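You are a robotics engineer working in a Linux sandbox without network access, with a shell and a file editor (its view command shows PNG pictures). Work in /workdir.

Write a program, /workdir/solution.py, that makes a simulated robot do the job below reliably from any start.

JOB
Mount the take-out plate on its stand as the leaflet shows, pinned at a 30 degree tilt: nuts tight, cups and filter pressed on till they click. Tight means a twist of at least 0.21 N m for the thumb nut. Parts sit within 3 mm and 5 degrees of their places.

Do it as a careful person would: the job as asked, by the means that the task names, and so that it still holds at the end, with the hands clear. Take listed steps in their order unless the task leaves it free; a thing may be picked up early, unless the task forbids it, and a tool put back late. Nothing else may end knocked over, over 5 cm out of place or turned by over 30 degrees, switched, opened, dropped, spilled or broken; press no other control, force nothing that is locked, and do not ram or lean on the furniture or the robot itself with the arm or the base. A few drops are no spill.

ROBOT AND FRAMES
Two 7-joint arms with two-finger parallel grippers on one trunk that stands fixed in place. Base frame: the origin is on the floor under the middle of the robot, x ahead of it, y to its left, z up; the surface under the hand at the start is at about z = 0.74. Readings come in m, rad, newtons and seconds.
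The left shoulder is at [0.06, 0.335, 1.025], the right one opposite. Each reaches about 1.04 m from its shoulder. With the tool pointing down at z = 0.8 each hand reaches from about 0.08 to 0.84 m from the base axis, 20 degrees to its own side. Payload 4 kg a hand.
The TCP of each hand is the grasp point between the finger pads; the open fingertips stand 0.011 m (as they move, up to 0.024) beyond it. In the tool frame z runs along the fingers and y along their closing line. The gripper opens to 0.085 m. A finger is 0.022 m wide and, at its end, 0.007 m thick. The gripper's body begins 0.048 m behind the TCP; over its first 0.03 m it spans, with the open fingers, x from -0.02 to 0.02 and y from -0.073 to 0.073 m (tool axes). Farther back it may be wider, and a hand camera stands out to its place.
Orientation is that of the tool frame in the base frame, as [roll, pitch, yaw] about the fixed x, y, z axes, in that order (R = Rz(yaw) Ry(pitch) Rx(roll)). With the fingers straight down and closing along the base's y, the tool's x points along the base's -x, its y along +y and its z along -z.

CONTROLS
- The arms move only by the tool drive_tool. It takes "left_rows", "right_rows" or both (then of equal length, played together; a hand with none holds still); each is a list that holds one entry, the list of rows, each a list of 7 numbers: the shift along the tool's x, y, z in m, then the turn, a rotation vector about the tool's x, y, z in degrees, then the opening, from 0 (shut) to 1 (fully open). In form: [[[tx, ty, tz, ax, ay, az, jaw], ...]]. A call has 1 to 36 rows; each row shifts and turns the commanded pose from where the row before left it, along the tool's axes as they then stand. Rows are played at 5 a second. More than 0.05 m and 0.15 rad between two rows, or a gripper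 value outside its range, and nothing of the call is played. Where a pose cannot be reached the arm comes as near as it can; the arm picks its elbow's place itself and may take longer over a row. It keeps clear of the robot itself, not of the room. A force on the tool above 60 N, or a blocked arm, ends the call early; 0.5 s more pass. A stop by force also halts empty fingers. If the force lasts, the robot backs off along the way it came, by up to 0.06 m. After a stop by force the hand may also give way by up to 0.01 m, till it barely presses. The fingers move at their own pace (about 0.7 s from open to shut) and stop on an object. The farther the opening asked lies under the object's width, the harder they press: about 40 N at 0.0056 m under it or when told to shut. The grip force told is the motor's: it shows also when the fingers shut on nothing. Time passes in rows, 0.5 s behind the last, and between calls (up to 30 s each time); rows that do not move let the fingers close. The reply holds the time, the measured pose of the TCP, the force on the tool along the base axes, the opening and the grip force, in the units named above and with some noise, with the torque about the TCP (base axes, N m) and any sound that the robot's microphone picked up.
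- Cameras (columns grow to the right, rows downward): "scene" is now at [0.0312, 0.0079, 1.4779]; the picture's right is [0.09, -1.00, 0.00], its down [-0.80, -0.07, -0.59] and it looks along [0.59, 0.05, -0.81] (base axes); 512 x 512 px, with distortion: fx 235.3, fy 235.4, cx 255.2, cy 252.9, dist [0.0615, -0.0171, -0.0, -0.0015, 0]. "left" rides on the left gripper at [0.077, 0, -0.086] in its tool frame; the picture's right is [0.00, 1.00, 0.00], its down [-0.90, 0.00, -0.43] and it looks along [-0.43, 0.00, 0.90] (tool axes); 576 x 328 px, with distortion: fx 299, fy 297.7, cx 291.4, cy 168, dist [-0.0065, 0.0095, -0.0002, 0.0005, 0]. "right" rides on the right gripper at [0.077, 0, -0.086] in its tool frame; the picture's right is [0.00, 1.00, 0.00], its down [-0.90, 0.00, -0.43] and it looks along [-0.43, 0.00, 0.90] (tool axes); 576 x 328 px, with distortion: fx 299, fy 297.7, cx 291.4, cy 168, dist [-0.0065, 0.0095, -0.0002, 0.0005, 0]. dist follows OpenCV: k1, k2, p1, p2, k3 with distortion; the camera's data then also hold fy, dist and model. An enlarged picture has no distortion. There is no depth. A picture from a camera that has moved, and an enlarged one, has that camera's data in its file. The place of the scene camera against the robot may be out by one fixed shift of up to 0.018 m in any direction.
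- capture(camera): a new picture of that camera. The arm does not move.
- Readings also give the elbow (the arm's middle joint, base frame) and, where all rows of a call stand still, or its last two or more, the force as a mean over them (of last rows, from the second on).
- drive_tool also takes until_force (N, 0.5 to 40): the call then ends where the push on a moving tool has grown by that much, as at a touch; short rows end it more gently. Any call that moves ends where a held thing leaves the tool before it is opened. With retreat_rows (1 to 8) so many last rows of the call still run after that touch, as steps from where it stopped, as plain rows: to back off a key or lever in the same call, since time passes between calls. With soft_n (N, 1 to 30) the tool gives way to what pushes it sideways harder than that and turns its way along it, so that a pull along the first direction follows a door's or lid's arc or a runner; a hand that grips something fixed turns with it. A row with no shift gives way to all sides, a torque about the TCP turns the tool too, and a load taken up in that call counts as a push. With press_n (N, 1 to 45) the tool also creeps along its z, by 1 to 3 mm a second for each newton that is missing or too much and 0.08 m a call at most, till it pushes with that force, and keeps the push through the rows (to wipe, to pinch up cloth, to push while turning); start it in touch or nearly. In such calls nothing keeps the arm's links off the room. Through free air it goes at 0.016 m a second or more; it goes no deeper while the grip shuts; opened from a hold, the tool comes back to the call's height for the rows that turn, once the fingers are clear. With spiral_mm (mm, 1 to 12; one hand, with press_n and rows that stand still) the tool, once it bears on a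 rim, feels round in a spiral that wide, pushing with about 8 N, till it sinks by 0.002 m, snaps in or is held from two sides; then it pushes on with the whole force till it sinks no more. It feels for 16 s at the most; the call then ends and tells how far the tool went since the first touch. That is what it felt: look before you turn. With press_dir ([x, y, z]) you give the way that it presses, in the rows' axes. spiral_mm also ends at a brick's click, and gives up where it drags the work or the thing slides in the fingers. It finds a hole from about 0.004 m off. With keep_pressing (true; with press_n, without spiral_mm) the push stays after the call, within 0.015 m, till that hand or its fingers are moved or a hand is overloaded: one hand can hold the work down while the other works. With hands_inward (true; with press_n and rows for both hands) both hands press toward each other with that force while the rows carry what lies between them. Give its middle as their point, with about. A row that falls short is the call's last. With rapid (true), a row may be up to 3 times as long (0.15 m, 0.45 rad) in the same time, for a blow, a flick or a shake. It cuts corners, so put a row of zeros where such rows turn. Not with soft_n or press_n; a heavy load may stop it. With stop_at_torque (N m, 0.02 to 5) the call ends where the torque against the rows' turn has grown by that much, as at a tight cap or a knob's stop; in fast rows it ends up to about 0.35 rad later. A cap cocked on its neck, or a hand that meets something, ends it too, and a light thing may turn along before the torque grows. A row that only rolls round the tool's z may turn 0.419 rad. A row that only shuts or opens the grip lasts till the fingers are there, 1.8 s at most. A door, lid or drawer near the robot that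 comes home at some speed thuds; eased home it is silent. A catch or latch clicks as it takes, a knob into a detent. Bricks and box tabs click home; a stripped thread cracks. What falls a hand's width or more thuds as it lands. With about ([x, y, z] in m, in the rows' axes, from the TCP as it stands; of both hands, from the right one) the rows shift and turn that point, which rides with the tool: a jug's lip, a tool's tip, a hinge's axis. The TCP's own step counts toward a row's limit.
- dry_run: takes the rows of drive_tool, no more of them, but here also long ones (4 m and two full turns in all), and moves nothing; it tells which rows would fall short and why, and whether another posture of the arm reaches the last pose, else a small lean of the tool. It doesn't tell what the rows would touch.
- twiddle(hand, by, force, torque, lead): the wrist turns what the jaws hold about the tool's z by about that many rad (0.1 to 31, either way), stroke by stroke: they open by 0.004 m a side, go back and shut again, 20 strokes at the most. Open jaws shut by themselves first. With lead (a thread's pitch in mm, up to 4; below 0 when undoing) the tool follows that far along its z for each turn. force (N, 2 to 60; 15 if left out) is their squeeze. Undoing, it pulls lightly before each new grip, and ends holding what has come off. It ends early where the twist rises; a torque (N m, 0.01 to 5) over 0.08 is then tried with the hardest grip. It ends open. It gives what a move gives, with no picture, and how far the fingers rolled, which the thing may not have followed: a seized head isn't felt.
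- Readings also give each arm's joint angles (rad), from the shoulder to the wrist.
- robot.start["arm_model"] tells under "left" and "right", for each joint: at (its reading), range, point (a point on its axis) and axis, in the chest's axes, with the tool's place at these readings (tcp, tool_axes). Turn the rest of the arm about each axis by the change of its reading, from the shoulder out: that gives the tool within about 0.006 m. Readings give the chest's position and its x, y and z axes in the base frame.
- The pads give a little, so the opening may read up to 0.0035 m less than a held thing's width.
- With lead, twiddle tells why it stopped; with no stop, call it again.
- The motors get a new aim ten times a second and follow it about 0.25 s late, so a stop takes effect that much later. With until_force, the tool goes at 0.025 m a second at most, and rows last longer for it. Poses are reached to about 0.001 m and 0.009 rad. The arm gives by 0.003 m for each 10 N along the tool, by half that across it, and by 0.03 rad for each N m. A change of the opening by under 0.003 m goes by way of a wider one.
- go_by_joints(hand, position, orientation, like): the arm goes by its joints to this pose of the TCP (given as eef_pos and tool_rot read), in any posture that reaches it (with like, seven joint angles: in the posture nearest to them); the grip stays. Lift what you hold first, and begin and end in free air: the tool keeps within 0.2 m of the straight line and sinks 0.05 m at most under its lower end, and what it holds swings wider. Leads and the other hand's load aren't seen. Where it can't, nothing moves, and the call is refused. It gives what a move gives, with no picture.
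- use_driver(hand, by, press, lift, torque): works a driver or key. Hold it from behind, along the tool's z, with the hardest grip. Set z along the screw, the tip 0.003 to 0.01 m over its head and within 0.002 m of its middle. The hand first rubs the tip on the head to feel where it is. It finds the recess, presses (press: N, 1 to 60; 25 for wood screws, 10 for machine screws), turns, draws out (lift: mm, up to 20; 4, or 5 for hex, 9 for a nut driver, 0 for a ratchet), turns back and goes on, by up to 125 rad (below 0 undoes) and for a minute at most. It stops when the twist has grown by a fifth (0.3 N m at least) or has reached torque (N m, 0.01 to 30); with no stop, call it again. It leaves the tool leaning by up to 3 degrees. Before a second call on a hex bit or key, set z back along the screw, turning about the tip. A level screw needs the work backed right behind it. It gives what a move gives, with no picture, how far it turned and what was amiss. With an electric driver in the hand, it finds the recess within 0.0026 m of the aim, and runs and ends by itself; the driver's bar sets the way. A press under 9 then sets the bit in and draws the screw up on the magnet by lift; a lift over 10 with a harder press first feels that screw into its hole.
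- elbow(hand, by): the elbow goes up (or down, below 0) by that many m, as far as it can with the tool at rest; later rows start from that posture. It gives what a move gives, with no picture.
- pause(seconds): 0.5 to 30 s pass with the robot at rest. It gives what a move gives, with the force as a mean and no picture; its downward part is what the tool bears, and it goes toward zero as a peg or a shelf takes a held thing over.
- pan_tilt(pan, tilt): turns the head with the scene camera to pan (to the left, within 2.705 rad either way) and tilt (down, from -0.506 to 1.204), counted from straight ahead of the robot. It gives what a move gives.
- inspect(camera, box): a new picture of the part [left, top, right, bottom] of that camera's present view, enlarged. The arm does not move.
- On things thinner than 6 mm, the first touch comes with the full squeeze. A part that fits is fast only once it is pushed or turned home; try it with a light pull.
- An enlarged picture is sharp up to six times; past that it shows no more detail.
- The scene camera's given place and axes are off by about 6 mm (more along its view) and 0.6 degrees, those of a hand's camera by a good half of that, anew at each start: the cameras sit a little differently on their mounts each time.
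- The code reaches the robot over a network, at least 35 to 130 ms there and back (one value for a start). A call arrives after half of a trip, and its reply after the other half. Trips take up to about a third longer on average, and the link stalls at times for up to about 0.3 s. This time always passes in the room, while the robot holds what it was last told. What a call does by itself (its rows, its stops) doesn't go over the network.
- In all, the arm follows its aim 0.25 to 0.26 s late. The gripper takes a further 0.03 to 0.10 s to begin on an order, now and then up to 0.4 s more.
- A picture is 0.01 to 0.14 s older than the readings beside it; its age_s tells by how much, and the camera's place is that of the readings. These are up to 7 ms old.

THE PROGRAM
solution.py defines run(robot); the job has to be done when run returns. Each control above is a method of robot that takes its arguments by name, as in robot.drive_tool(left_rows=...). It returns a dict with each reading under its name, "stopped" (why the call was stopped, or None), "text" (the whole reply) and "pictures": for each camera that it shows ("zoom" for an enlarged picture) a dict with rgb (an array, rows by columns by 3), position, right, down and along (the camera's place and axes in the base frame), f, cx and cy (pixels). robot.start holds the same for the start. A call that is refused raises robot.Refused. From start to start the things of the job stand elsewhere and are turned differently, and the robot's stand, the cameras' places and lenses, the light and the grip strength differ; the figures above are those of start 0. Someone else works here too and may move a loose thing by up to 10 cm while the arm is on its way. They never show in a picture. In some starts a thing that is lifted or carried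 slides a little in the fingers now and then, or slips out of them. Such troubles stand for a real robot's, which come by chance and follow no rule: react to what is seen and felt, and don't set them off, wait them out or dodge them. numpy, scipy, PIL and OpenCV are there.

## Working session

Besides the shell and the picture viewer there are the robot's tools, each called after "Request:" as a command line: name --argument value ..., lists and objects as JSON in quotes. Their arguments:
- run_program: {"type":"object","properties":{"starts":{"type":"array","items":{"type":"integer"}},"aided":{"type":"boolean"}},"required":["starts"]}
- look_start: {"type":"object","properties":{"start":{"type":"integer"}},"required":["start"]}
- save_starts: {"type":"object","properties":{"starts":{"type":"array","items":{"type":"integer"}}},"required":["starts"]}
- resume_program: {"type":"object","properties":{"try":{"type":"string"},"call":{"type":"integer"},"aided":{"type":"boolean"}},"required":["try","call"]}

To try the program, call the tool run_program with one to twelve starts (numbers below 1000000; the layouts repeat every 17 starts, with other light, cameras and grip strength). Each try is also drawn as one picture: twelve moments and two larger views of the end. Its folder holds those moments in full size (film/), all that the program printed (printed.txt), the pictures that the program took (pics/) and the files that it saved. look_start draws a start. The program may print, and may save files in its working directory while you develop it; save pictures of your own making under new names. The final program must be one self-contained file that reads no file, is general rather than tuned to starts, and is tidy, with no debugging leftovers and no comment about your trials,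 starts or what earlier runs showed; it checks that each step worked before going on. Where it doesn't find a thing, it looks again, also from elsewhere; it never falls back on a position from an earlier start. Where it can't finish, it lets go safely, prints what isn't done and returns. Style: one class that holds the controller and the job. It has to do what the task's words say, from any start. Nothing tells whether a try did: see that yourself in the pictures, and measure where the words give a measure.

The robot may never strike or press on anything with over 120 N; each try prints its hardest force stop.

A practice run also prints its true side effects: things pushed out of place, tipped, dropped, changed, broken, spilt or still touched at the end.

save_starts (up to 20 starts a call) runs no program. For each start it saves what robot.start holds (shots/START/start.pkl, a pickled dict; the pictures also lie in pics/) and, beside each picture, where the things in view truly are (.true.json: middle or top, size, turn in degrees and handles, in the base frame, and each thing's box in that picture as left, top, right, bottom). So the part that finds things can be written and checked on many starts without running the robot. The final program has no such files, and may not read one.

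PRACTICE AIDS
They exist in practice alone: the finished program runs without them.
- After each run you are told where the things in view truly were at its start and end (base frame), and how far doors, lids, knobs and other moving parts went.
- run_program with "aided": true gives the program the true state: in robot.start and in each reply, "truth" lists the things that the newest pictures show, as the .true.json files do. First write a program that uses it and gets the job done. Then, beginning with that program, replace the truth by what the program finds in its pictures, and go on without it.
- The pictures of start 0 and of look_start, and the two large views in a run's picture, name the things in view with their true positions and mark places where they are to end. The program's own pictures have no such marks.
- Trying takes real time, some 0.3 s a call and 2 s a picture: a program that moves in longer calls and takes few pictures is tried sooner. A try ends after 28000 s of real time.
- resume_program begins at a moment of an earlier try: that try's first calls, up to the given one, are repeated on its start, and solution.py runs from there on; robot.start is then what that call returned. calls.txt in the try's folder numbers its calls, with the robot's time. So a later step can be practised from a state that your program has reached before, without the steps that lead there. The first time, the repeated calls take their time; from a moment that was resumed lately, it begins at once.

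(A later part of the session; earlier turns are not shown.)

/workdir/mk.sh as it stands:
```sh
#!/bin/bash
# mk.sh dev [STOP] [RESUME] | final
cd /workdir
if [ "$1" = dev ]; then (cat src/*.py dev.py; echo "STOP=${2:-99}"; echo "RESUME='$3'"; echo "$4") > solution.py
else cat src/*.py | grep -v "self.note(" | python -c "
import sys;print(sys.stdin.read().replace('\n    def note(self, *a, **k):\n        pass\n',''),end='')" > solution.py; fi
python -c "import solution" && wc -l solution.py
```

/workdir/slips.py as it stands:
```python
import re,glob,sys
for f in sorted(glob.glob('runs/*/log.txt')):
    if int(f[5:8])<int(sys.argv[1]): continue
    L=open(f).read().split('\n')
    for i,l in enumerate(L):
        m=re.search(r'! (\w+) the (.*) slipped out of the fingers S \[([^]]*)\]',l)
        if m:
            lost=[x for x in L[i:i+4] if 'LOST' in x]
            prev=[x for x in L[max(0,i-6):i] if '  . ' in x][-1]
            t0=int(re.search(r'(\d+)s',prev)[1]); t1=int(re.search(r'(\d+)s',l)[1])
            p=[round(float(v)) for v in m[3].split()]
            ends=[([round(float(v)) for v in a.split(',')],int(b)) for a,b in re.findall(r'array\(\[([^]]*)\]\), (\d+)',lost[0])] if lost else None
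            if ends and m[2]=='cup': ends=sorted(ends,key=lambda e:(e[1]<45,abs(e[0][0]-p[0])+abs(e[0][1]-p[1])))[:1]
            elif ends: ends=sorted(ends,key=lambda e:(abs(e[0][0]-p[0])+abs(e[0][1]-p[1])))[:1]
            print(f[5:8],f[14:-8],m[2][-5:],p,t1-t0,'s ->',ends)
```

Request:
run_program --starts '[212,213,214,215,216,217,218,219,220,221,222,223]' --aided true

```text
start 212: the program ran to its end; ended at 1310 s after 435 calls; force stops 0; side effects: none; picture: runs/040_start212/film.png
truly, at the start (base frame, m): take-out plate middle [0.283, 0.351, 0.763], turned -86.0 degrees; locating dowel middle [0.238, -0.045, 0.757], turned -80.0 degrees; locating dowel middle [0.353, -0.423, 0.757], turned -130.0 degrees; index pin middle [0.26, -0.228, 0.75], turned 177.0 degrees; bellows cup middle [0.422, 0.452, 0.753], turned -180.0 degrees; bellows cup middle [0.558, 0.36, 0.753], turned -122.0 degrees; bellows cup middle [0.37, 0.284, 0.753], turned 74.0 degrees; bellows cup middle [0.5, 0.316, 0.763], turned 37.0 degrees; bellows cup middle [0.411, 0.273, 0.763], turned -172.0 degrees; bellows cup middle [0.571, 0.205, 0.753], turned 41.0 degrees; thumb nut middle [0.335, -0.231, 0.748], turned 9.0 degrees; thumb nut middle [0.393, -0.347, 0.748], turned -118.0 degrees; vacuum filter middle [0.383, -0.225, 0.754], turned 95.0 degrees; tilt cradle middle [0.4, 0.002, 0.833], turned to -0.0 degrees (shut 0.0, open 60.0); cup board middle [0.455, 0.32, 0.749], turned -90.0 degrees; leaflet middle [0.724, -0.072, 0.873], turned -101.0 degrees
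truly, at the end (base frame, m): take-out plate middle [0.396, 0.0, 0.841], turned -90.0 degrees; locating dowel middle [0.398, -0.073, 0.837], turned 107.0 degrees; index pin middle [0.352, -0.169, 0.807], turned 8.0 degrees; bellows cup middle [0.419, -0.103, 0.871], turned 77.0 degrees; bellows cup middle [0.389, -0.103, 0.853], turned 140.0 degrees; bellows cup middle [0.389, 0.103, 0.853], turned 172.0 degrees; bellows cup middle [0.358, 0.103, 0.836], turned 154.0 degrees; bellows cup middle [0.419, 0.103, 0.871], turned -152.0 degrees; bellows cup middle [0.358, -0.103, 0.836], turned -25.0 degrees; thumb nut middle [0.394, 0.042, 0.846], turned -42.0 degrees; thumb nut middle [0.394, -0.042, 0.846], turned -66.0 degrees; vacuum filter middle [0.388, 0.0, 0.854], turned -141.0 degrees
truly, parts that move: tilt cradle turns from 0 (shut) to 60 (open) degrees: -0 at the start, -0 to 30.1 on the way, 30 at the end
The plate is mounted.

start 213: the program ran to its end; ended at 1512 s after 443 calls; force stops 0; side effects: none; picture: runs/040_start213/film.png
truly, at the start (base frame, m): take-out plate middle [0.461, 0.352, 0.761], turned -111.0 degrees; locating dowel middle [0.647, -0.126, 0.757], turned 68.0 degrees; locating dowel middle [0.492, -0.007, 0.757], turned 116.0 degrees; index pin middle [0.482, -0.152, 0.75], turned -160.0 degrees; bellows cup middle [0.623, 0.5, 0.763], turned 120.0 degrees; bellows cup middle [0.845, 0.445, 0.753], turned 42.0 degrees; bellows cup middle [0.585, 0.427, 0.763], turned 144.0 degrees; bellows cup middle [0.817, 0.367, 0.753], turned -90.0 degrees; bellows cup middle [0.778, 0.223, 0.753], turned -22.0 degrees; bellows cup middle [0.703, 0.236, 0.753], turned -125.0 degrees; thumb nut middle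 [0.464, -0.223, 0.748], turned -51.0 degrees; thumb nut middle [0.554, -0.237, 0.748], turned 52.0 degrees; vacuum filter middle [0.558, -0.373, 0.754], turned 168.0 degrees; tilt cradle middle [0.6, 0.102, 0.833], turned to -0.0 degrees (shut 0.0, open 60.0); plate rest middle [0.474, 0.393, 0.746], turned -102.0 degrees; dowel holder middle [0.66, -0.25, 0.752], turned -90.0 degrees
truly, at the end (base frame, m): take-out plate middle [0.596, 0.101, 0.841], turned 90.0 degrees; locating dowel middle [0.598, 0.028, 0.837], turned 70.0 degrees; locating dowel middle [0.598, 0.174, 0.837], turned 60.0 degrees; index pin middle [0.552, -0.069, 0.807], turned 146.0 degrees; bellows cup middle [0.589, -0.002, 0.853], turned 17.0 degrees; bellows cup middle [0.619, -0.002, 0.871], turned -137.0 degrees; bellows cup middle [0.558, -0.002, 0.836], turned -22.0 degrees; bellows cup middle [0.619, 0.204, 0.871], turned 18.0 degrees; bellows cup middle [0.558, 0.204, 0.836], turned -139.0 degrees; bellows cup middle [0.589, 0.204, 0.853], turned 156.0 degrees; thumb nut middle [0.594, 0.142, 0.846], turned -11.0 degrees; thumb nut middle [0.594, 0.058, 0.846], turned 93.0 degrees; vacuum filter middle [0.588, 0.101, 0.854], turned -163.0 degrees
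truly, parts that move: tilt cradle turns from 0 (shut) to 60 (open) degrees: -0 at the start, -0 to 30.1 on the way, 30 at the end
The plate is mounted.

start 214: the program ran to its end; ended at 1360 s after 466 calls; force stops 0; side effects: none; picture: runs/040_start214/film.png
truly, at the start (base frame, m): take-out plate middle [0.501, 0.368, 0.763], turned -83.0 degrees; locating dowel middle [0.601, -0.417, 0.757], turned -148.0 degrees; locating dowel middle [0.712, -0.174, 0.757], turned -123.0 degrees; index pin middle [0.598, -0.237, 0.75], turned -141.0 degrees; bellows cup middle [0.622, 0.409, 0.763], turned -72.0 degrees; bellows cup middle [0.691, 0.482, 0.75], turned -146.0 degrees; bellows cup middle [0.634, 0.365, 0.763], turned 42.0 degrees; bellows cup middle [0.802, 0.276, 0.753], turned -58.0 degrees; bellows cup middle [0.718, 0.128, 0.753], turned -129.0 degrees; bellows cup middle [0.709, 0.045, 0.753], turned 131.0 degrees; thumb nut middle [0.535, -0.218, 0.748], turned 11.0 degrees; thumb nut middle [0.667, -0.214, 0.748], turned -151.0 degrees; vacuum filter middle [0.519, -0.345, 0.754], turned -1.0 degrees; tilt cradle middle [0.6, 0.002, 0.833], turned to -0.0 degrees (shut 0.0, open 60.0); dowel holder middle [0.66, -0.35, 0.752], turned -90.0 degrees; plate rest middle [0.475, 0.343, 0.746], turned -81.0 degrees
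truly, at the end (base frame, m): take-out plate middle [0.596, 0.0, 0.841], turned -90.0 degrees; locating dowel middle [0.598, -0.072, 0.837], turned 36.0 degrees; index pin middle [0.552, -0.169, 0.807], turned 148.0 degrees; bellows cup middle [0.589, 0.103, 0.853], turned 163.0 degrees; bellows cup middle [0.619, 0.103, 0.871], turned -57.0 degrees; bellows cup middle [0.558, 0.103, 0.836], turned -64.0 degrees; bellows cup middle [0.619, -0.103, 0.871], turned -179.0 degrees; bellows cup middle [0.558, -0.103, 0.836], turned -140.0 degrees; bellows cup middle [0.589, -0.103, 0.853], turned 75.0 degrees; thumb nut middle [0.594, 0.042, 0.846], turned 68.0 degrees; thumb nut middle [0.594, -0.042, 0.846], turned -110.0 degrees; vacuum filter middle [0.588, 0.0, 0.854], turned 63.0 degrees
truly, parts that move: tilt cradle turns from 0 (shut) to 60 (open) degrees: -0 at the start, -0 to 30.1 on the way, 30 at the end
The plate is mounted.

start 215: the program ran to its end; ended at 1354 s after 489 calls; force stops 0; side effects: none; picture: runs/040_start215/film.png
truly, at the start (base frame, m): take-out plate middle [0.495, 0.302, 0.763], turned -83.0 degrees; locating dowel middle [0.458, -0.087, 0.757], turned 164.0 degrees; locating dowel middle [0.583, -0.413, 0.757], turned 42.0 degrees; index pin middle [0.457, -0.185, 0.75], turned 148.0 degrees; bellows cup middle [0.577, 0.492, 0.753], turned -74.0 degrees; bellows cup middle [0.639, 0.467, 0.753], turned -41.0 degrees; bellows cup middle [0.555, 0.329, 0.753], turned 19.0 degrees; bellows cup middle [0.78, 0.326, 0.75], turned 59.0 degrees; bellows cup middle [0.633, 0.27, 0.763], turned -139.0 degrees; bellows cup middle [0.727, 0.16, 0.753], turned -4.0 degrees; thumb nut middle [0.535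, -0.284, 0.748], turned -52.0 degrees; thumb nut middle [0.756, -0.409, 0.748], turned 40.0 degrees; vacuum filter middle [0.438, -0.313, 0.754], turned 79.0 degrees; tilt cradle middle [0.6, 0.002, 0.833], turned to -0.0 degrees (shut 0.0, open 60.0); plate rest middle [0.484, 0.325, 0.746], turned -72.0 degrees; cup board middle [0.655, 0.32, 0.749], turned -90.0 degrees
truly, at the end (base frame, m): take-out plate middle [0.596, 0.0, 0.841], turned -90.0 degrees; locating dowel middle [0.598, -0.073, 0.837], turned 78.0 degrees; index pin middle [0.552, -0.169, 0.807], turned 3.0 degrees; bellows cup middle [0.619, 0.103, 0.871], turned 170.0 degrees; bellows cup middle [0.589, -0.103, 0.853], turned -124.0 degrees; bellows cup middle [0.558, 0.103, 0.836], turned -54.0 degrees; bellows cup middle [0.619, -0.103, 0.871], turned 109.0 degrees; bellows cup middle [0.589, 0.103, 0.853], turned 173.0 degrees; bellows cup middle [0.558, -0.103, 0.836], turned 13.0 degrees; thumb nut middle [0.594, 0.042, 0.846], turned -40.0 degrees; thumb nut middle [0.594, -0.042, 0.846], turned 106.0 degrees; vacuum filter middle [0.588, 0.0, 0.854], turned 104.0 degrees
truly, parts that move: tilt cradle turns from 0 (shut) to 60 (open) degrees: -0 at the start, -0 to 30.1 on the way, 30 at the end
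The plate is mounted.

start 216: the program ran to its end; ended at 1390 s after 481 calls; force stops 0; side effects: none; picture: runs/040_start216/film.png
truly, at the start (base frame, m): take-out plate middle [0.389, 0.317, 0.763], turned -101.0 degrees; locating dowel middle [0.648, -0.019, 0.757], turned 23.0 degrees; index pin middle [0.427, -0.184, 0.75], turned -146.0 degrees; bellows cup middle [0.488, 0.374, 0.75], turned -83.0 degrees; bellows cup middle [0.573, 0.509, 0.75], turned 167.0 degrees; bellows cup middle [0.564, 0.355, 0.763], turned 159.0 degrees; bellows cup middle [0.705, 0.322, 0.753], turned -117.0 degrees; bellows cup middle [0.576, 0.287, 0.763], turned 13.0 degrees; bellows cup middle [0.709, 0.25, 0.753], turned -46.0 degrees; thumb nut middle [0.601, -0.15, 0.748], turned -108.0 degrees; thumb nut middle [0.499, -0.443, 0.748], turned 178.0 degrees; vacuum filter middle [0.465, -0.349, 0.754], turned -55.0 degrees; tilt cradle middle [0.55, 0.052, 0.833], turned to -0.0 degrees (shut 0.0, open 60.0); cup board middle [0.573, 0.364, 0.749], turned -79.0 degrees; plate rest middle [0.405, 0.297, 0.746], turned -91.0 degrees; dowel holder middle [0.61, -0.3, 0.752], turned -90.0 degrees
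truly, at the end (base frame, m): take-out plate middle [0.546, 0.05, 0.841], turned -90.0 degrees; locating dowel middle [0.548, -0.023, 0.837], turned 104.0 degrees; index pin middle [0.502, -0.119, 0.807], turned 144.0 degrees; bellows cup middle [0.538, 0.152, 0.853], turned 140.0 degrees; bellows cup middle [0.569, -0.053, 0.871], turned 155.0 degrees; bellows cup middle [0.508, 0.153, 0.836], turned 98.0 degrees; bellows cup middle [0.539, -0.053, 0.853], turned -114.0 degrees; bellows cup middle [0.569, 0.152, 0.871], turned -119.0 degrees; bellows cup middle [0.508, -0.054, 0.836], turned -93.0 degrees; thumb nut middle [0.544, 0.092, 0.846], turned -72.0 degrees; thumb nut middle [0.544, 0.008, 0.846], turned -94.0 degrees; vacuum filter middle [0.538, 0.05, 0.854], turned 22.0 degrees
truly, parts that move: tilt cradle turns from 0 (shut) to 60 (open) degrees: -0 at the start, -0 to 30.2 on the way, 30 at the end
The plate is mounted.

start 217: the program ran to its end; ended at 1356 s after 472 calls; force stops 0; side effects: none; picture: runs/040_start217/film.png
truly, at the start (base frame, m): take-out plate middle [0.666, -0.113, 0.763], turned -136.0 degrees; locating dowel middle [0.536, -0.602, 0.757], turned 120.0 degrees; locating dowel middle [0.49, -0.661, 0.757], turned -50.0 degrees; index pin middle [0.31, -0.596, 0.75], turned 125.0 degrees; bellows cup middle [0.791, -0.103, 0.753], turned 42.0 degrees; bellows cup middle [0.893, -0.403, 0.753], turned 56.0 degrees; bellows cup middle [0.773, -0.178, 0.753], turned -60.0 degrees; bellows cup middle [0.865, -0.382, 0.75], turned 40.0 degrees; bellows cup middle [0.672, -0.27, 0.753], turned -43.0 degrees; bellows cup middle [0.775, -0.358, 0.763], turned 38.0 degrees; thumb nut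 middle [0.204, -0.551, 0.748], turned -70.0 degrees; vacuum filter middle [0.213, -0.639, 0.754], turned 73.0 degrees; tilt cradle middle [0.532, -0.459, 0.833], turned to -0.0 degrees (shut 0.0, open 60.0); dowel holder middle [0.325, -0.75, 0.752], turned -135.0 degrees
truly, at the end (base frame, m): take-out plate middle [0.527, -0.457, 0.841], turned -135.0 degrees; locating dowel middle [0.581, -0.407, 0.837], turned -162.0 degrees; locating dowel middle [0.477, -0.51, 0.837], turned 179.0 degrees; index pin middle [0.377, -0.545, 0.807], turned 101.0 degrees; bellows cup middle [0.616, -0.401, 0.871], turned 83.0 degrees; bellows cup middle [0.471, -0.546, 0.871], turned -127.0 degrees; bellows cup middle [0.595, -0.379, 0.853], turned 32.0 degrees; bellows cup middle [0.449, -0.525, 0.853], turned 127.0 degrees; bellows cup middle [0.573, -0.358, 0.836], turned 137.0 degrees; bellows cup middle [0.428, -0.503, 0.836], turned -114.0 degrees; thumb nut middle [0.556, -0.426, 0.846], turned 62.0 degrees; thumb nut middle [0.496, -0.485, 0.846], turned -63.0 degrees; vacuum filter middle [0.522, -0.452, 0.854], turned -81.0 degrees; dowel holder middle [0.325, -0.75, 0.752], turned -135.0 degrees
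truly, parts that move: tilt cradle turns from 0 (shut) to 60 (open) degrees: -0 at the start, -0 to 30.1 on the way, 30 at the end
The plate is mounted.

start 218: the program ran to its end; ended at 1379 s after 478 calls; force stops 0; side effects: none; picture: runs/040_start218/film.png
truly, at the start (base frame, m): take-out plate middle [0.231, 0.601, 0.763], turned -39.0 degrees; locating dowel middle [0.455, 0.363, 0.757], turned -155.0 degrees; locating dowel middle [0.781, 0.275, 0.757], turned 59.0 degrees; index pin middle [0.717, 0.301, 0.75], turned -170.0 degrees; bellows cup middle [0.319, 0.831, 0.753], turned 124.0 degrees; bellows cup middle [0.339, 0.621, 0.753], turned 140.0 degrees; bellows cup middle [0.436, 0.828, 0.753], turned -27.0 degrees; bellows cup middle [0.572, 0.576, 0.753], turned -145.0 degrees; bellows cup middle [0.506, 0.653, 0.753], turned 51.0 degrees; thumb nut middle [0.798, 0.102, 0.748], turned 163.0 degrees; thumb nut middle [1.003, 0.203, 0.748], turned 21.0 degrees; tilt cradle middle [0.565, 0.426, 0.833], turned to -0.0 degrees (shut 0.0, open 60.0); cup board middle [0.378, 0.689, 0.749], turned -45.0 degrees; leaflet middle [0.696, 0.697, 0.873], turned -36.0 degrees
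truly, at the end (base frame, m): take-out plate middle [0.563, 0.421, 0.841], turned 135.0 degrees; locating dowel middle [0.616, 0.371, 0.837], turned -72.0 degrees; index pin middle [0.651, 0.271, 0.807], turned 52.0 degrees; bellows cup middle [0.485, 0.488, 0.853], turned -73.0 degrees; bellows cup middle [0.61, 0.321, 0.836], turned 97.0 degrees; bellows cup middle [0.464, 0.467, 0.836], turned 125.0 degrees; bellows cup middle [0.652, 0.364, 0.871], turned -98.0 degrees; bellows cup middle [0.507, 0.51, 0.871], turned -111.0 degrees; bellows cup middle [0.631, 0.343, 0.853], turned -79.0 degrees; thumb nut middle [0.532, 0.45, 0.846], turned -175.0 degrees; thumb nut middle [0.591, 0.39, 0.846], turned -99.0 degrees; vacuum filter middle [0.558, 0.415, 0.854], turned 127.0 degrees; plate rest middle [0.231, 0.601, 0.746], turned -39.0 degrees; cup board middle [0.378, 0.689, 0.749], turned -45.0 degrees
truly, parts that move: tilt cradle turns from 0 (shut) to 60 (open) degrees: -0 at the start, -0 to 30.1 on the way, 30 at the end
The plate is mounted.

start 219: the program ran to its end; ended at 1207 s after 422 calls; force stops 0; side effects: none; picture: runs/040_start219/film.png
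truly, at the start (base frame, m): take-out plate middle [0.47, 0.32, 0.763], turned -83.0 degrees; locating dowel middle [0.656, -0.228, 0.757], turned 36.0 degrees; locating dowel middle [0.581, -0.331, 0.757], turned 11.0 degrees; index pin middle [0.497, -0.254, 0.75], turned -166.0 degrees; bellows cup middle [0.721, 0.465, 0.753], turned 35.0 degrees; bellows cup middle [0.646, 0.444, 0.753], turned 151.0 degrees; bellows cup middle [0.568, 0.36, 0.753], turned -166.0 degrees; bellows cup middle [0.664, 0.372, 0.763], turned 91.0 degrees; bellows cup middle [0.596, 0.302, 0.763], turned -6.0 degrees; bellows cup middle [0.727, 0.192, 0.753], turned -46.0 degrees; thumb nut middle [0.485, -0.194, 0.748], turned -96.0 degrees; thumb nut middle [0.59, -0.396, 0.748], turned -130.0 degrees; vacuum filter middle [0.471, -0.374, 0.754], turned -176.0 degrees; tilt cradle middle [0.6, 0.002, 0.833], turned to -0.0 degrees (shut 0.0, open 60.0); plate rest middle [0.47, 0.32, 0.746], turned -83.0 degrees
truly, at the end (base frame, m): take-out plate middle [0.596, 0.0, 0.841], turned -90.0 degrees; locating dowel middle [0.598, -0.073, 0.837], turned -140.0 degrees; index pin middle [0.552, -0.169, 0.807], turned 146.0 degrees; bellows cup middle [0.558, -0.103, 0.836], turned -9.0 degrees; bellows cup middle [0.589, -0.103, 0.853], turned 148.0 degrees; bellows cup middle [0.589, 0.103, 0.853], turned 70.0 degrees; bellows cup middle [0.619, 0.103, 0.871], turned 65.0 degrees; bellows cup middle [0.558, 0.103, 0.836], turned -24.0 degrees; bellows cup middle [0.619, -0.103, 0.871], turned -117.0 degrees; thumb nut middle [0.594, 0.042, 0.846], turned -141.0 degrees; thumb nut middle [0.594, -0.042, 0.846], turned -64.0 degrees; vacuum filter middle [0.588, 0.0, 0.854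], turned -86.0 degrees
truly, parts that move: tilt cradle turns from 0 (shut) to 60 (open) degrees: -0 at the start, -0 to 30.1 on the way, 30 at the end
The plate is mounted.

start 220: the program ran to its end; ended at 1292 s after 479 calls; force stops 0; side effects: none; picture: runs/040_start220/film.png
truly, at the start (base frame, m): take-out plate middle [0.457, 0.283, 0.763], turned -92.0 degrees; locating dowel middle [0.576, -0.3, 0.757], turned -2.0 degrees; locating dowel middle [0.646, -0.255, 0.757], turned -153.0 degrees; index pin middle [0.53, -0.211, 0.75], turned 151.0 degrees; bellows cup middle [0.694, 0.445, 0.753], turned -61.0 degrees; bellows cup middle [0.881, 0.382, 0.753], turned -119.0 degrees; bellows cup middle [0.586, 0.269, 0.763], turned -77.0 degrees; bellows cup middle [0.588, 0.342, 0.763], turned 18.0 degrees; bellows cup middle [0.599, 0.21, 0.763], turned -77.0 degrees; bellows cup middle [0.707, 0.223, 0.75], turned 111.0 degrees; thumb nut middle [0.568, -0.373, 0.748], turned -180.0 degrees; thumb nut middle [0.6, -0.424, 0.748], turned -117.0 degrees; vacuum filter middle [0.487, -0.417, 0.754], turned 49.0 degrees; plate rest middle [0.457, 0.283, 0.746], turned -92.0 degrees; cup board middle [0.615, 0.275, 0.749], turned -77.0 degrees; tilt cradle middle [0.6, 0.002, 0.833], turned to -0.0 degrees (shut 0.0, open 60.0)
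truly, at the end (base frame, m): take-out plate middle [0.596, 0.0, 0.841], turned -90.0 degrees; locating dowel middle [0.598, -0.073, 0.837], turned -120.0 degrees; index pin middle [0.552, -0.169, 0.807], turned 7.0 degrees; bellows cup middle [0.558, -0.103, 0.836], turned -103.0 degrees; bellows cup middle [0.619, -0.103, 0.871], turned 9.0 degrees; bellows cup middle [0.558, 0.103, 0.836], turned -166.0 degrees; bellows cup middle [0.589, 0.103, 0.853], turned -71.0 degrees; bellows cup middle [0.619, 0.103, 0.871], turned -168.0 degrees; bellows cup middle [0.589, -0.103, 0.853], turned -9.0 degrees; thumb nut middle [0.594, 0.042, 0.846], turned -122.0 degrees; thumb nut middle [0.594, -0.042, 0.846], turned -2.0 degrees; vacuum filter middle [0.588, 0.0, 0.854], turned 106.0 degrees
truly, parts that move: tilt cradle turns from 0 (shut) to 60 (open) degrees: -0 at the start, -0 to 30.1 on the way, 29.9 at the end
The plate is mounted.

start 221: the program ran to its end; ended at 1370 s after 466 calls; force stops 0; side effects: none; picture: runs/040_start221/film.png
truly, at the start (base frame, m): take-out plate middle [0.491, 0.375, 0.763], turned 102.0 degrees; locating dowel middle [0.438, -0.393, 0.757], turned 22.0 degrees; locating dowel middle [0.72, -0.21, 0.757], turned -126.0 degrees; index pin middle [0.507, -0.297, 0.75], turned 154.0 degrees; bellows cup middle [0.623, 0.387, 0.763], turned -90.0 degrees; bellows cup middle [0.734, 0.405, 0.75], turned 96.0 degrees; bellows cup middle [0.656, 0.307, 0.763], turned 101.0 degrees; bellows cup middle [0.808, 0.242, 0.753], turned 85.0 degrees; bellows cup middle [0.602, 0.225, 0.75], turned 9.0 degrees; bellows cup middle [0.693, 0.19, 0.753], turned 159.0 degrees; thumb nut middle [0.614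, -0.265, 0.748], turned 172.0 degrees; thumb nut middle [0.726, -0.449, 0.748], turned -11.0 degrees; vacuum filter middle [0.541, -0.427, 0.754], turned -139.0 degrees; tilt cradle middle [0.6, 0.002, 0.833], turned to -0.0 degrees (shut 0.0, open 60.0); plate rest middle [0.504, 0.343, 0.746], turned -90.0 degrees; dowel holder middle [0.66, -0.35, 0.752], turned -90.0 degrees
truly, at the end (base frame, m): take-out plate middle [0.596, 0.0, 0.841], turned 90.0 degrees; locating dowel middle [0.598, -0.073, 0.837], turned -155.0 degrees; index pin middle [0.552, -0.169, 0.807], turned 7.0 degrees; bellows cup middle [0.589, 0.103, 0.853], turned -180.0 degrees; bellows cup middle [0.589, -0.103, 0.853], turned -10.0 degrees; bellows cup middle [0.558, 0.103, 0.836], turned -6.0 degrees; bellows cup middle [0.619, -0.103, 0.871], turned -19.0 degrees; bellows cup middle [0.619, 0.103, 0.871], turned -69.0 degrees; bellows cup middle [0.558, -0.103, 0.836], turned 8.0 degrees; thumb nut middle [0.594, 0.042, 0.846], turned -125.0 degrees; thumb nut middle [0.594, -0.042, 0.846], turned 63.0 degrees; vacuum filter middle [0.588, 0.0, 0.854], turned -52.0 degrees
truly, parts that move: tilt cradle turns from 0 (shut) to 60 (open) degrees: -0 at the start, -0 to 30.2 on the way, 30 at the end
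The plate is mounted.

start 222: the program ran to its end; ended at 1258 s after 424 calls; force stops 0; side effects: none; picture: runs/040_start222/film.png
truly, at the start (base frame, m): take-out plate middle [0.393, 0.389, 0.762], turned 91.0 degrees; locating dowel middle [0.678, -0.211, 0.757], turned -74.0 degrees; locating dowel middle [0.538, -0.253, 0.757], turned 62.0 degrees; index pin middle [0.435, -0.26, 0.75], turned -174.0 degrees; bellows cup middle [0.61, 0.477, 0.753], turned 99.0 degrees; bellows cup middle [0.673, 0.427, 0.753], turned 40.0 degrees; bellows cup middle [0.52, 0.375, 0.753], turned -139.0 degrees; bellows cup middle [0.689, 0.354, 0.753], turned 176.0 degrees; bellows cup middle [0.517, 0.284, 0.753], turned 125.0 degrees; bellows cup middle [0.635, 0.26, 0.763], turned -90.0 degrees; thumb nut middle [0.482, -0.392, 0.748], turned -78.0 degrees; thumb nut middle [0.597, -0.477, 0.748], turned 10.0 degrees; vacuum filter middle [0.447, -0.445, 0.754], turned -91.0 degrees; tilt cradle middle [0.55, 0.002, 0.833], turned to -0.0 degrees (shut 0.0, open 60.0); plate rest middle [0.435, 0.33, 0.746], turned -90.0 degrees; cup board middle [0.605, 0.32, 0.749], turned -90.0 degrees
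truly, at the end (base frame, m): take-out plate middle [0.546, 0.0, 0.841], turned 90.0 degrees; locating dowel middle [0.548, -0.073, 0.837], turned 103.0 degrees; index pin middle [0.502, -0.169, 0.807], turned 147.0 degrees; bellows cup middle [0.569, 0.103, 0.871], turned 113.0 degrees; bellows cup middle [0.539, -0.103, 0.853], turned 43.0 degrees; bellows cup middle [0.539, 0.103, 0.853], turned 126.0 degrees; bellows cup middle [0.508, -0.103, 0.836], turned 159.0 degrees; bellows cup middle [0.508, 0.103, 0.836], turned 24.0 degrees; bellows cup middle [0.569, -0.103, 0.871], turned -121.0 degrees; thumb nut middle [0.544, 0.042, 0.846], turned -7.0 degrees; thumb nut middle [0.544, -0.042, 0.846], turned 81.0 degrees; vacuum filter middle [0.538, 0.0, 0.854], turned -1.0 degrees
truly, parts that move: tilt cradle turns from 0 (shut) to 60 (open) degrees: -0 at the start, -0 to 30.1 on the way, 30 at the end
The plate is mounted.

start 223: the program ran to its end; ended at 1403 s after 492 calls; force stops 0; side effects: none; picture: runs/040_start223/film.png
truly, at the start (base frame, m): take-out plate middle [0.607, -0.17, 0.763], turned -134.0 degrees; locating dowel middle [0.128, -0.828, 0.757], turned 57.0 degrees; index pin middle [0.319, -0.603, 0.75], turned 145.0 degrees; bellows cup middle [0.783, -0.13, 0.753], turned 14.0 degrees; bellows cup middle [0.797, -0.285, 0.763], turned 154.0 degrees; bellows cup middle [0.699, -0.428, 0.753], turned 52.0 degrees; bellows cup middle [0.823, -0.499, 0.753], turned 87.0 degrees; bellows cup middle [0.664, -0.454, 0.753], turned -15.0 degrees; bellows cup middle [0.726, -0.393, 0.763], turned 36.0 degrees; thumb nut middle [0.385, -0.743, 0.748], turned 145.0 degrees; tilt cradle middle [0.496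, -0.494, 0.833], turned to -0.0 degrees (shut 0.0, open 60.0); leaflet middle [0.672, -0.72, 0.873], turned -145.0 degrees; plate rest middle [0.607, -0.17, 0.746], turned -134.0 degrees
truly, at the end (base frame, m): take-out plate middle [0.491, -0.493, 0.841], turned -135.0 degrees; locating dowel middle [0.545, -0.443, 0.837], turned -32.0 degrees; locating dowel middle [0.442, -0.546, 0.837], turned 74.0 degrees; index pin middle [0.342, -0.581, 0.807], turned 102.0 degrees; bellows cup middle [0.435, -0.582, 0.871], turned -149.0 degrees; bellows cup middle [0.414, -0.56, 0.853], turned -74.0 degrees; bellows cup middle [0.581, -0.436, 0.871], turned 65.0 degrees; bellows cup middle [0.392, -0.539, 0.836], turned -82.0 degrees; bellows cup middle [0.559, -0.415, 0.853], turned 49.0 degrees; bellows cup middle [0.538, -0.393, 0.836], turned 107.0 degrees; thumb nut middle [0.52, -0.461, 0.846], turned -137.0 degrees; thumb nut middle [0.461, -0.52, 0.846], turned 30.0 degrees; vacuum filter middle [0.486, -0.487, 0.854], turned 58.0 degrees; dowel holder middle [0.29, -0.785, 0.752], turned -135.0 degrees
truly, parts that move: tilt cradle turns from 0 (shut) to 60 (open) degrees: -0 at the start, -0 to 30.1 on the way, 30 at the end
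The plate is mounted.
```

```bash
cd /workdir; ./an.sh 040 | uniq -f 3 | grep -v " again \| hold \| END \| LOST " | cut -c1-170; python slips.py 40
```

```text
== 040_start212 The plate is mounted.
  #435 1310s FINAL 30.0 pin 0.8/93 pla 0.5/30 nut 0.3/30 nut 0.3/30 dow 0.8/30 dow 0.8/30 fil 0.6/30 cup 0.4/30 cup 0.5/30 cup 0.2/28 cup 0.4/30 cup 0.5/30 cup 0.2/30
== 040_start213 The plate is mounted.
  #443 1511s FINAL 30.0 pin 0.8/93 pla 1.1/30 nut 0.3/30 nut 0.3/30 dow 1.3/30 dow 1.3/30 fil 1.2/30 cup 1.1/30 cup 1.1/30 cup 1.0/30 cup 1.1/30 cup 1.1/30 cup 1.0/30
== 040_start214 The plate is mounted.
  #466 1360s FINAL 30.0 pin 0.8/93 pla 0.5/30 nut 0.3/30 nut 0.3/30 dow 0.8/30 dow 1.3/30 fil 0.6/30 cup 0.4/30 cup 0.5/30 cup 0.2/30 cup 0.4/30 cup 0.5/30 cup 0.2/30
== 040_start215 The plate is mounted.
  #109 253s ! drive_tool the thumb nut slipped out of the fingers S [-119.8 -184. 89.6]
  #374 1140s Setback: the cup is no longer where it was.
  #489 1354s FINAL 30.0 pin 0.8/93 pla 0.5/30 nut 0.3/30 nut 0.3/30 dow 0.8/30 dow 0.8/30 fil 0.6/30 cup 0.4/30 cup 0.5/30 cup 0.2/30 cup 0.4/30 cup 0.5/30 cup 0.2/30
== 040_start216 The plate is mounted.
  #481 1390s FINAL 30.0 pin 0.8/93 pla 0.5/30 nut 0.3/30 nut 0.3/30 dow 0.8/30 dow 0.8/30 fil 0.6/30 cup 1.3/30 cup 0.5/30 cup 1.0/30 cup 0.4/30 cup 1.1/31 cup 0.2/30
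== 040_start217 The plate is mounted.
  #472 1356s FINAL 30.0 pin 1.4/93 pla 0.7/30 nut 0.8/30 nut 0.3/30 dow 0.8/30 dow 0.9/30 fil 0.2/30 cup 0.5/30 cup 0.5/30 cup 0.5/27 cup 0.5/29 cup 0.5/30 cup 0.5/30
== 040_start218 The plate is mounted.
  #478 1379s FINAL 30.0 pin 1.4/93 pla 0.7/30 nut 0.8/30 nut 0.3/30 dow 0.9/30 dow 0.9/30 fil 0.9/30 cup 1.0/30 cup 0.5/30 cup 0.5/30 cup 0.5/30 cup 1.0/30 cup 0.8/29
== 040_start219 The plate is mounted.
  #422 1207s FINAL 30.0 pin 0.8/93 pla 0.5/30 nut 0.3/30 nut 0.3/30 dow 0.8/30 dow 0.8/30 fil 0.6/30 cup 0.4/30 cup 0.5/30 cup 0.2/30 cup 0.4/30 cup 0.5/30 cup 0.2/30
== 040_start220 The plate is mounted.
  #148 498s ! drive_tool the thumb nut slipped out of the fingers S [-110.7 -40.2 78.]
  #429 1209s ! drive_tool the cup slipped out of the fingers S [-37.5 252. 78.5]
  #479 1292s FINAL 29.9 pin 0.8/93 pla 0.5/30 nut 0.3/30 nut 0.3/30 dow 0.8/30 dow 0.8/30 fil 0.6/30 cup 0.4/30 cup 0.5/30 cup 0.2/29 cup 0.4/30 cup 0.5/30 cup 0.2/29
== 040_start221 The plate is mounted.
  #466 1370s FINAL 30.0 pin 0.8/93 pla 0.5/30 nut 0.3/30 nut 0.3/30 dow 0.8/30 dow 0.8/30 fil 0.6/30 cup 0.4/30 cup 0.5/30 cup 0.2/30 cup 0.4/30 cup 0.5/31 cup 0.2/29
== 040_start222 The plate is mounted.
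  #424 1258s FINAL 30.0 pin 0.8/93 pla 0.5/30 nut 0.3/30 nut 0.3/30 dow 0.8/30 dow 0.8/30 fil 0.6/30 cup 0.4/30 cup 0.5/30 cup 0.2/30 cup 0.4/31 cup 0.5/30 cup 0.2/30
== 040_start223 The plate is mounted.
  #259 948s ! drive_tool the filter slipped out of the fingers S [-119.5 -40.9 100.7]
  #325 1082s ! drive_tool the cup slipped out of the fingers S [99.2 166. 93.5]
  #492 1403s FINAL 30.0 pin 0.8/93 pla 1.6/30 nut 0.3/30 nut 0.3/30 dow 1.1/30 dow 0.8/30 fil 0.9/30 cup 1.2/30 cup 0.5/30 cup 0.5/30 cup 0.5/30 cup 1.0/30 cup 1.0/30
040 215 b nut [-120, -184, 90] 2 s -> [([-84, -256, 8], 0)]
040 220 b nut [-111, -40, 78] 6 s -> [([-137, -115, 8], 0)]
040 220 cup [-38, 252, 78] 5 s -> [([48, 315, 20], 90)]
040 223 ilter [-120, -41, 101] 4 s -> [([-190, -255, 11], 90)]
040 223 cup [99, 166, 94] 3 s -> [([92, 153, 13], 0)]
```

```bash
cd /workdir && ./mk.sh final && wc -l solution.py && grep -n "truth\|dev\b\|open(\|pickle" solution.py | head; python -c "import ast;ast.parse(open('solution.py').read())"; python -m pyflakes solution.py 2>/dev/null | head
```

```text
1704 solution.py
1704 solution.py
```

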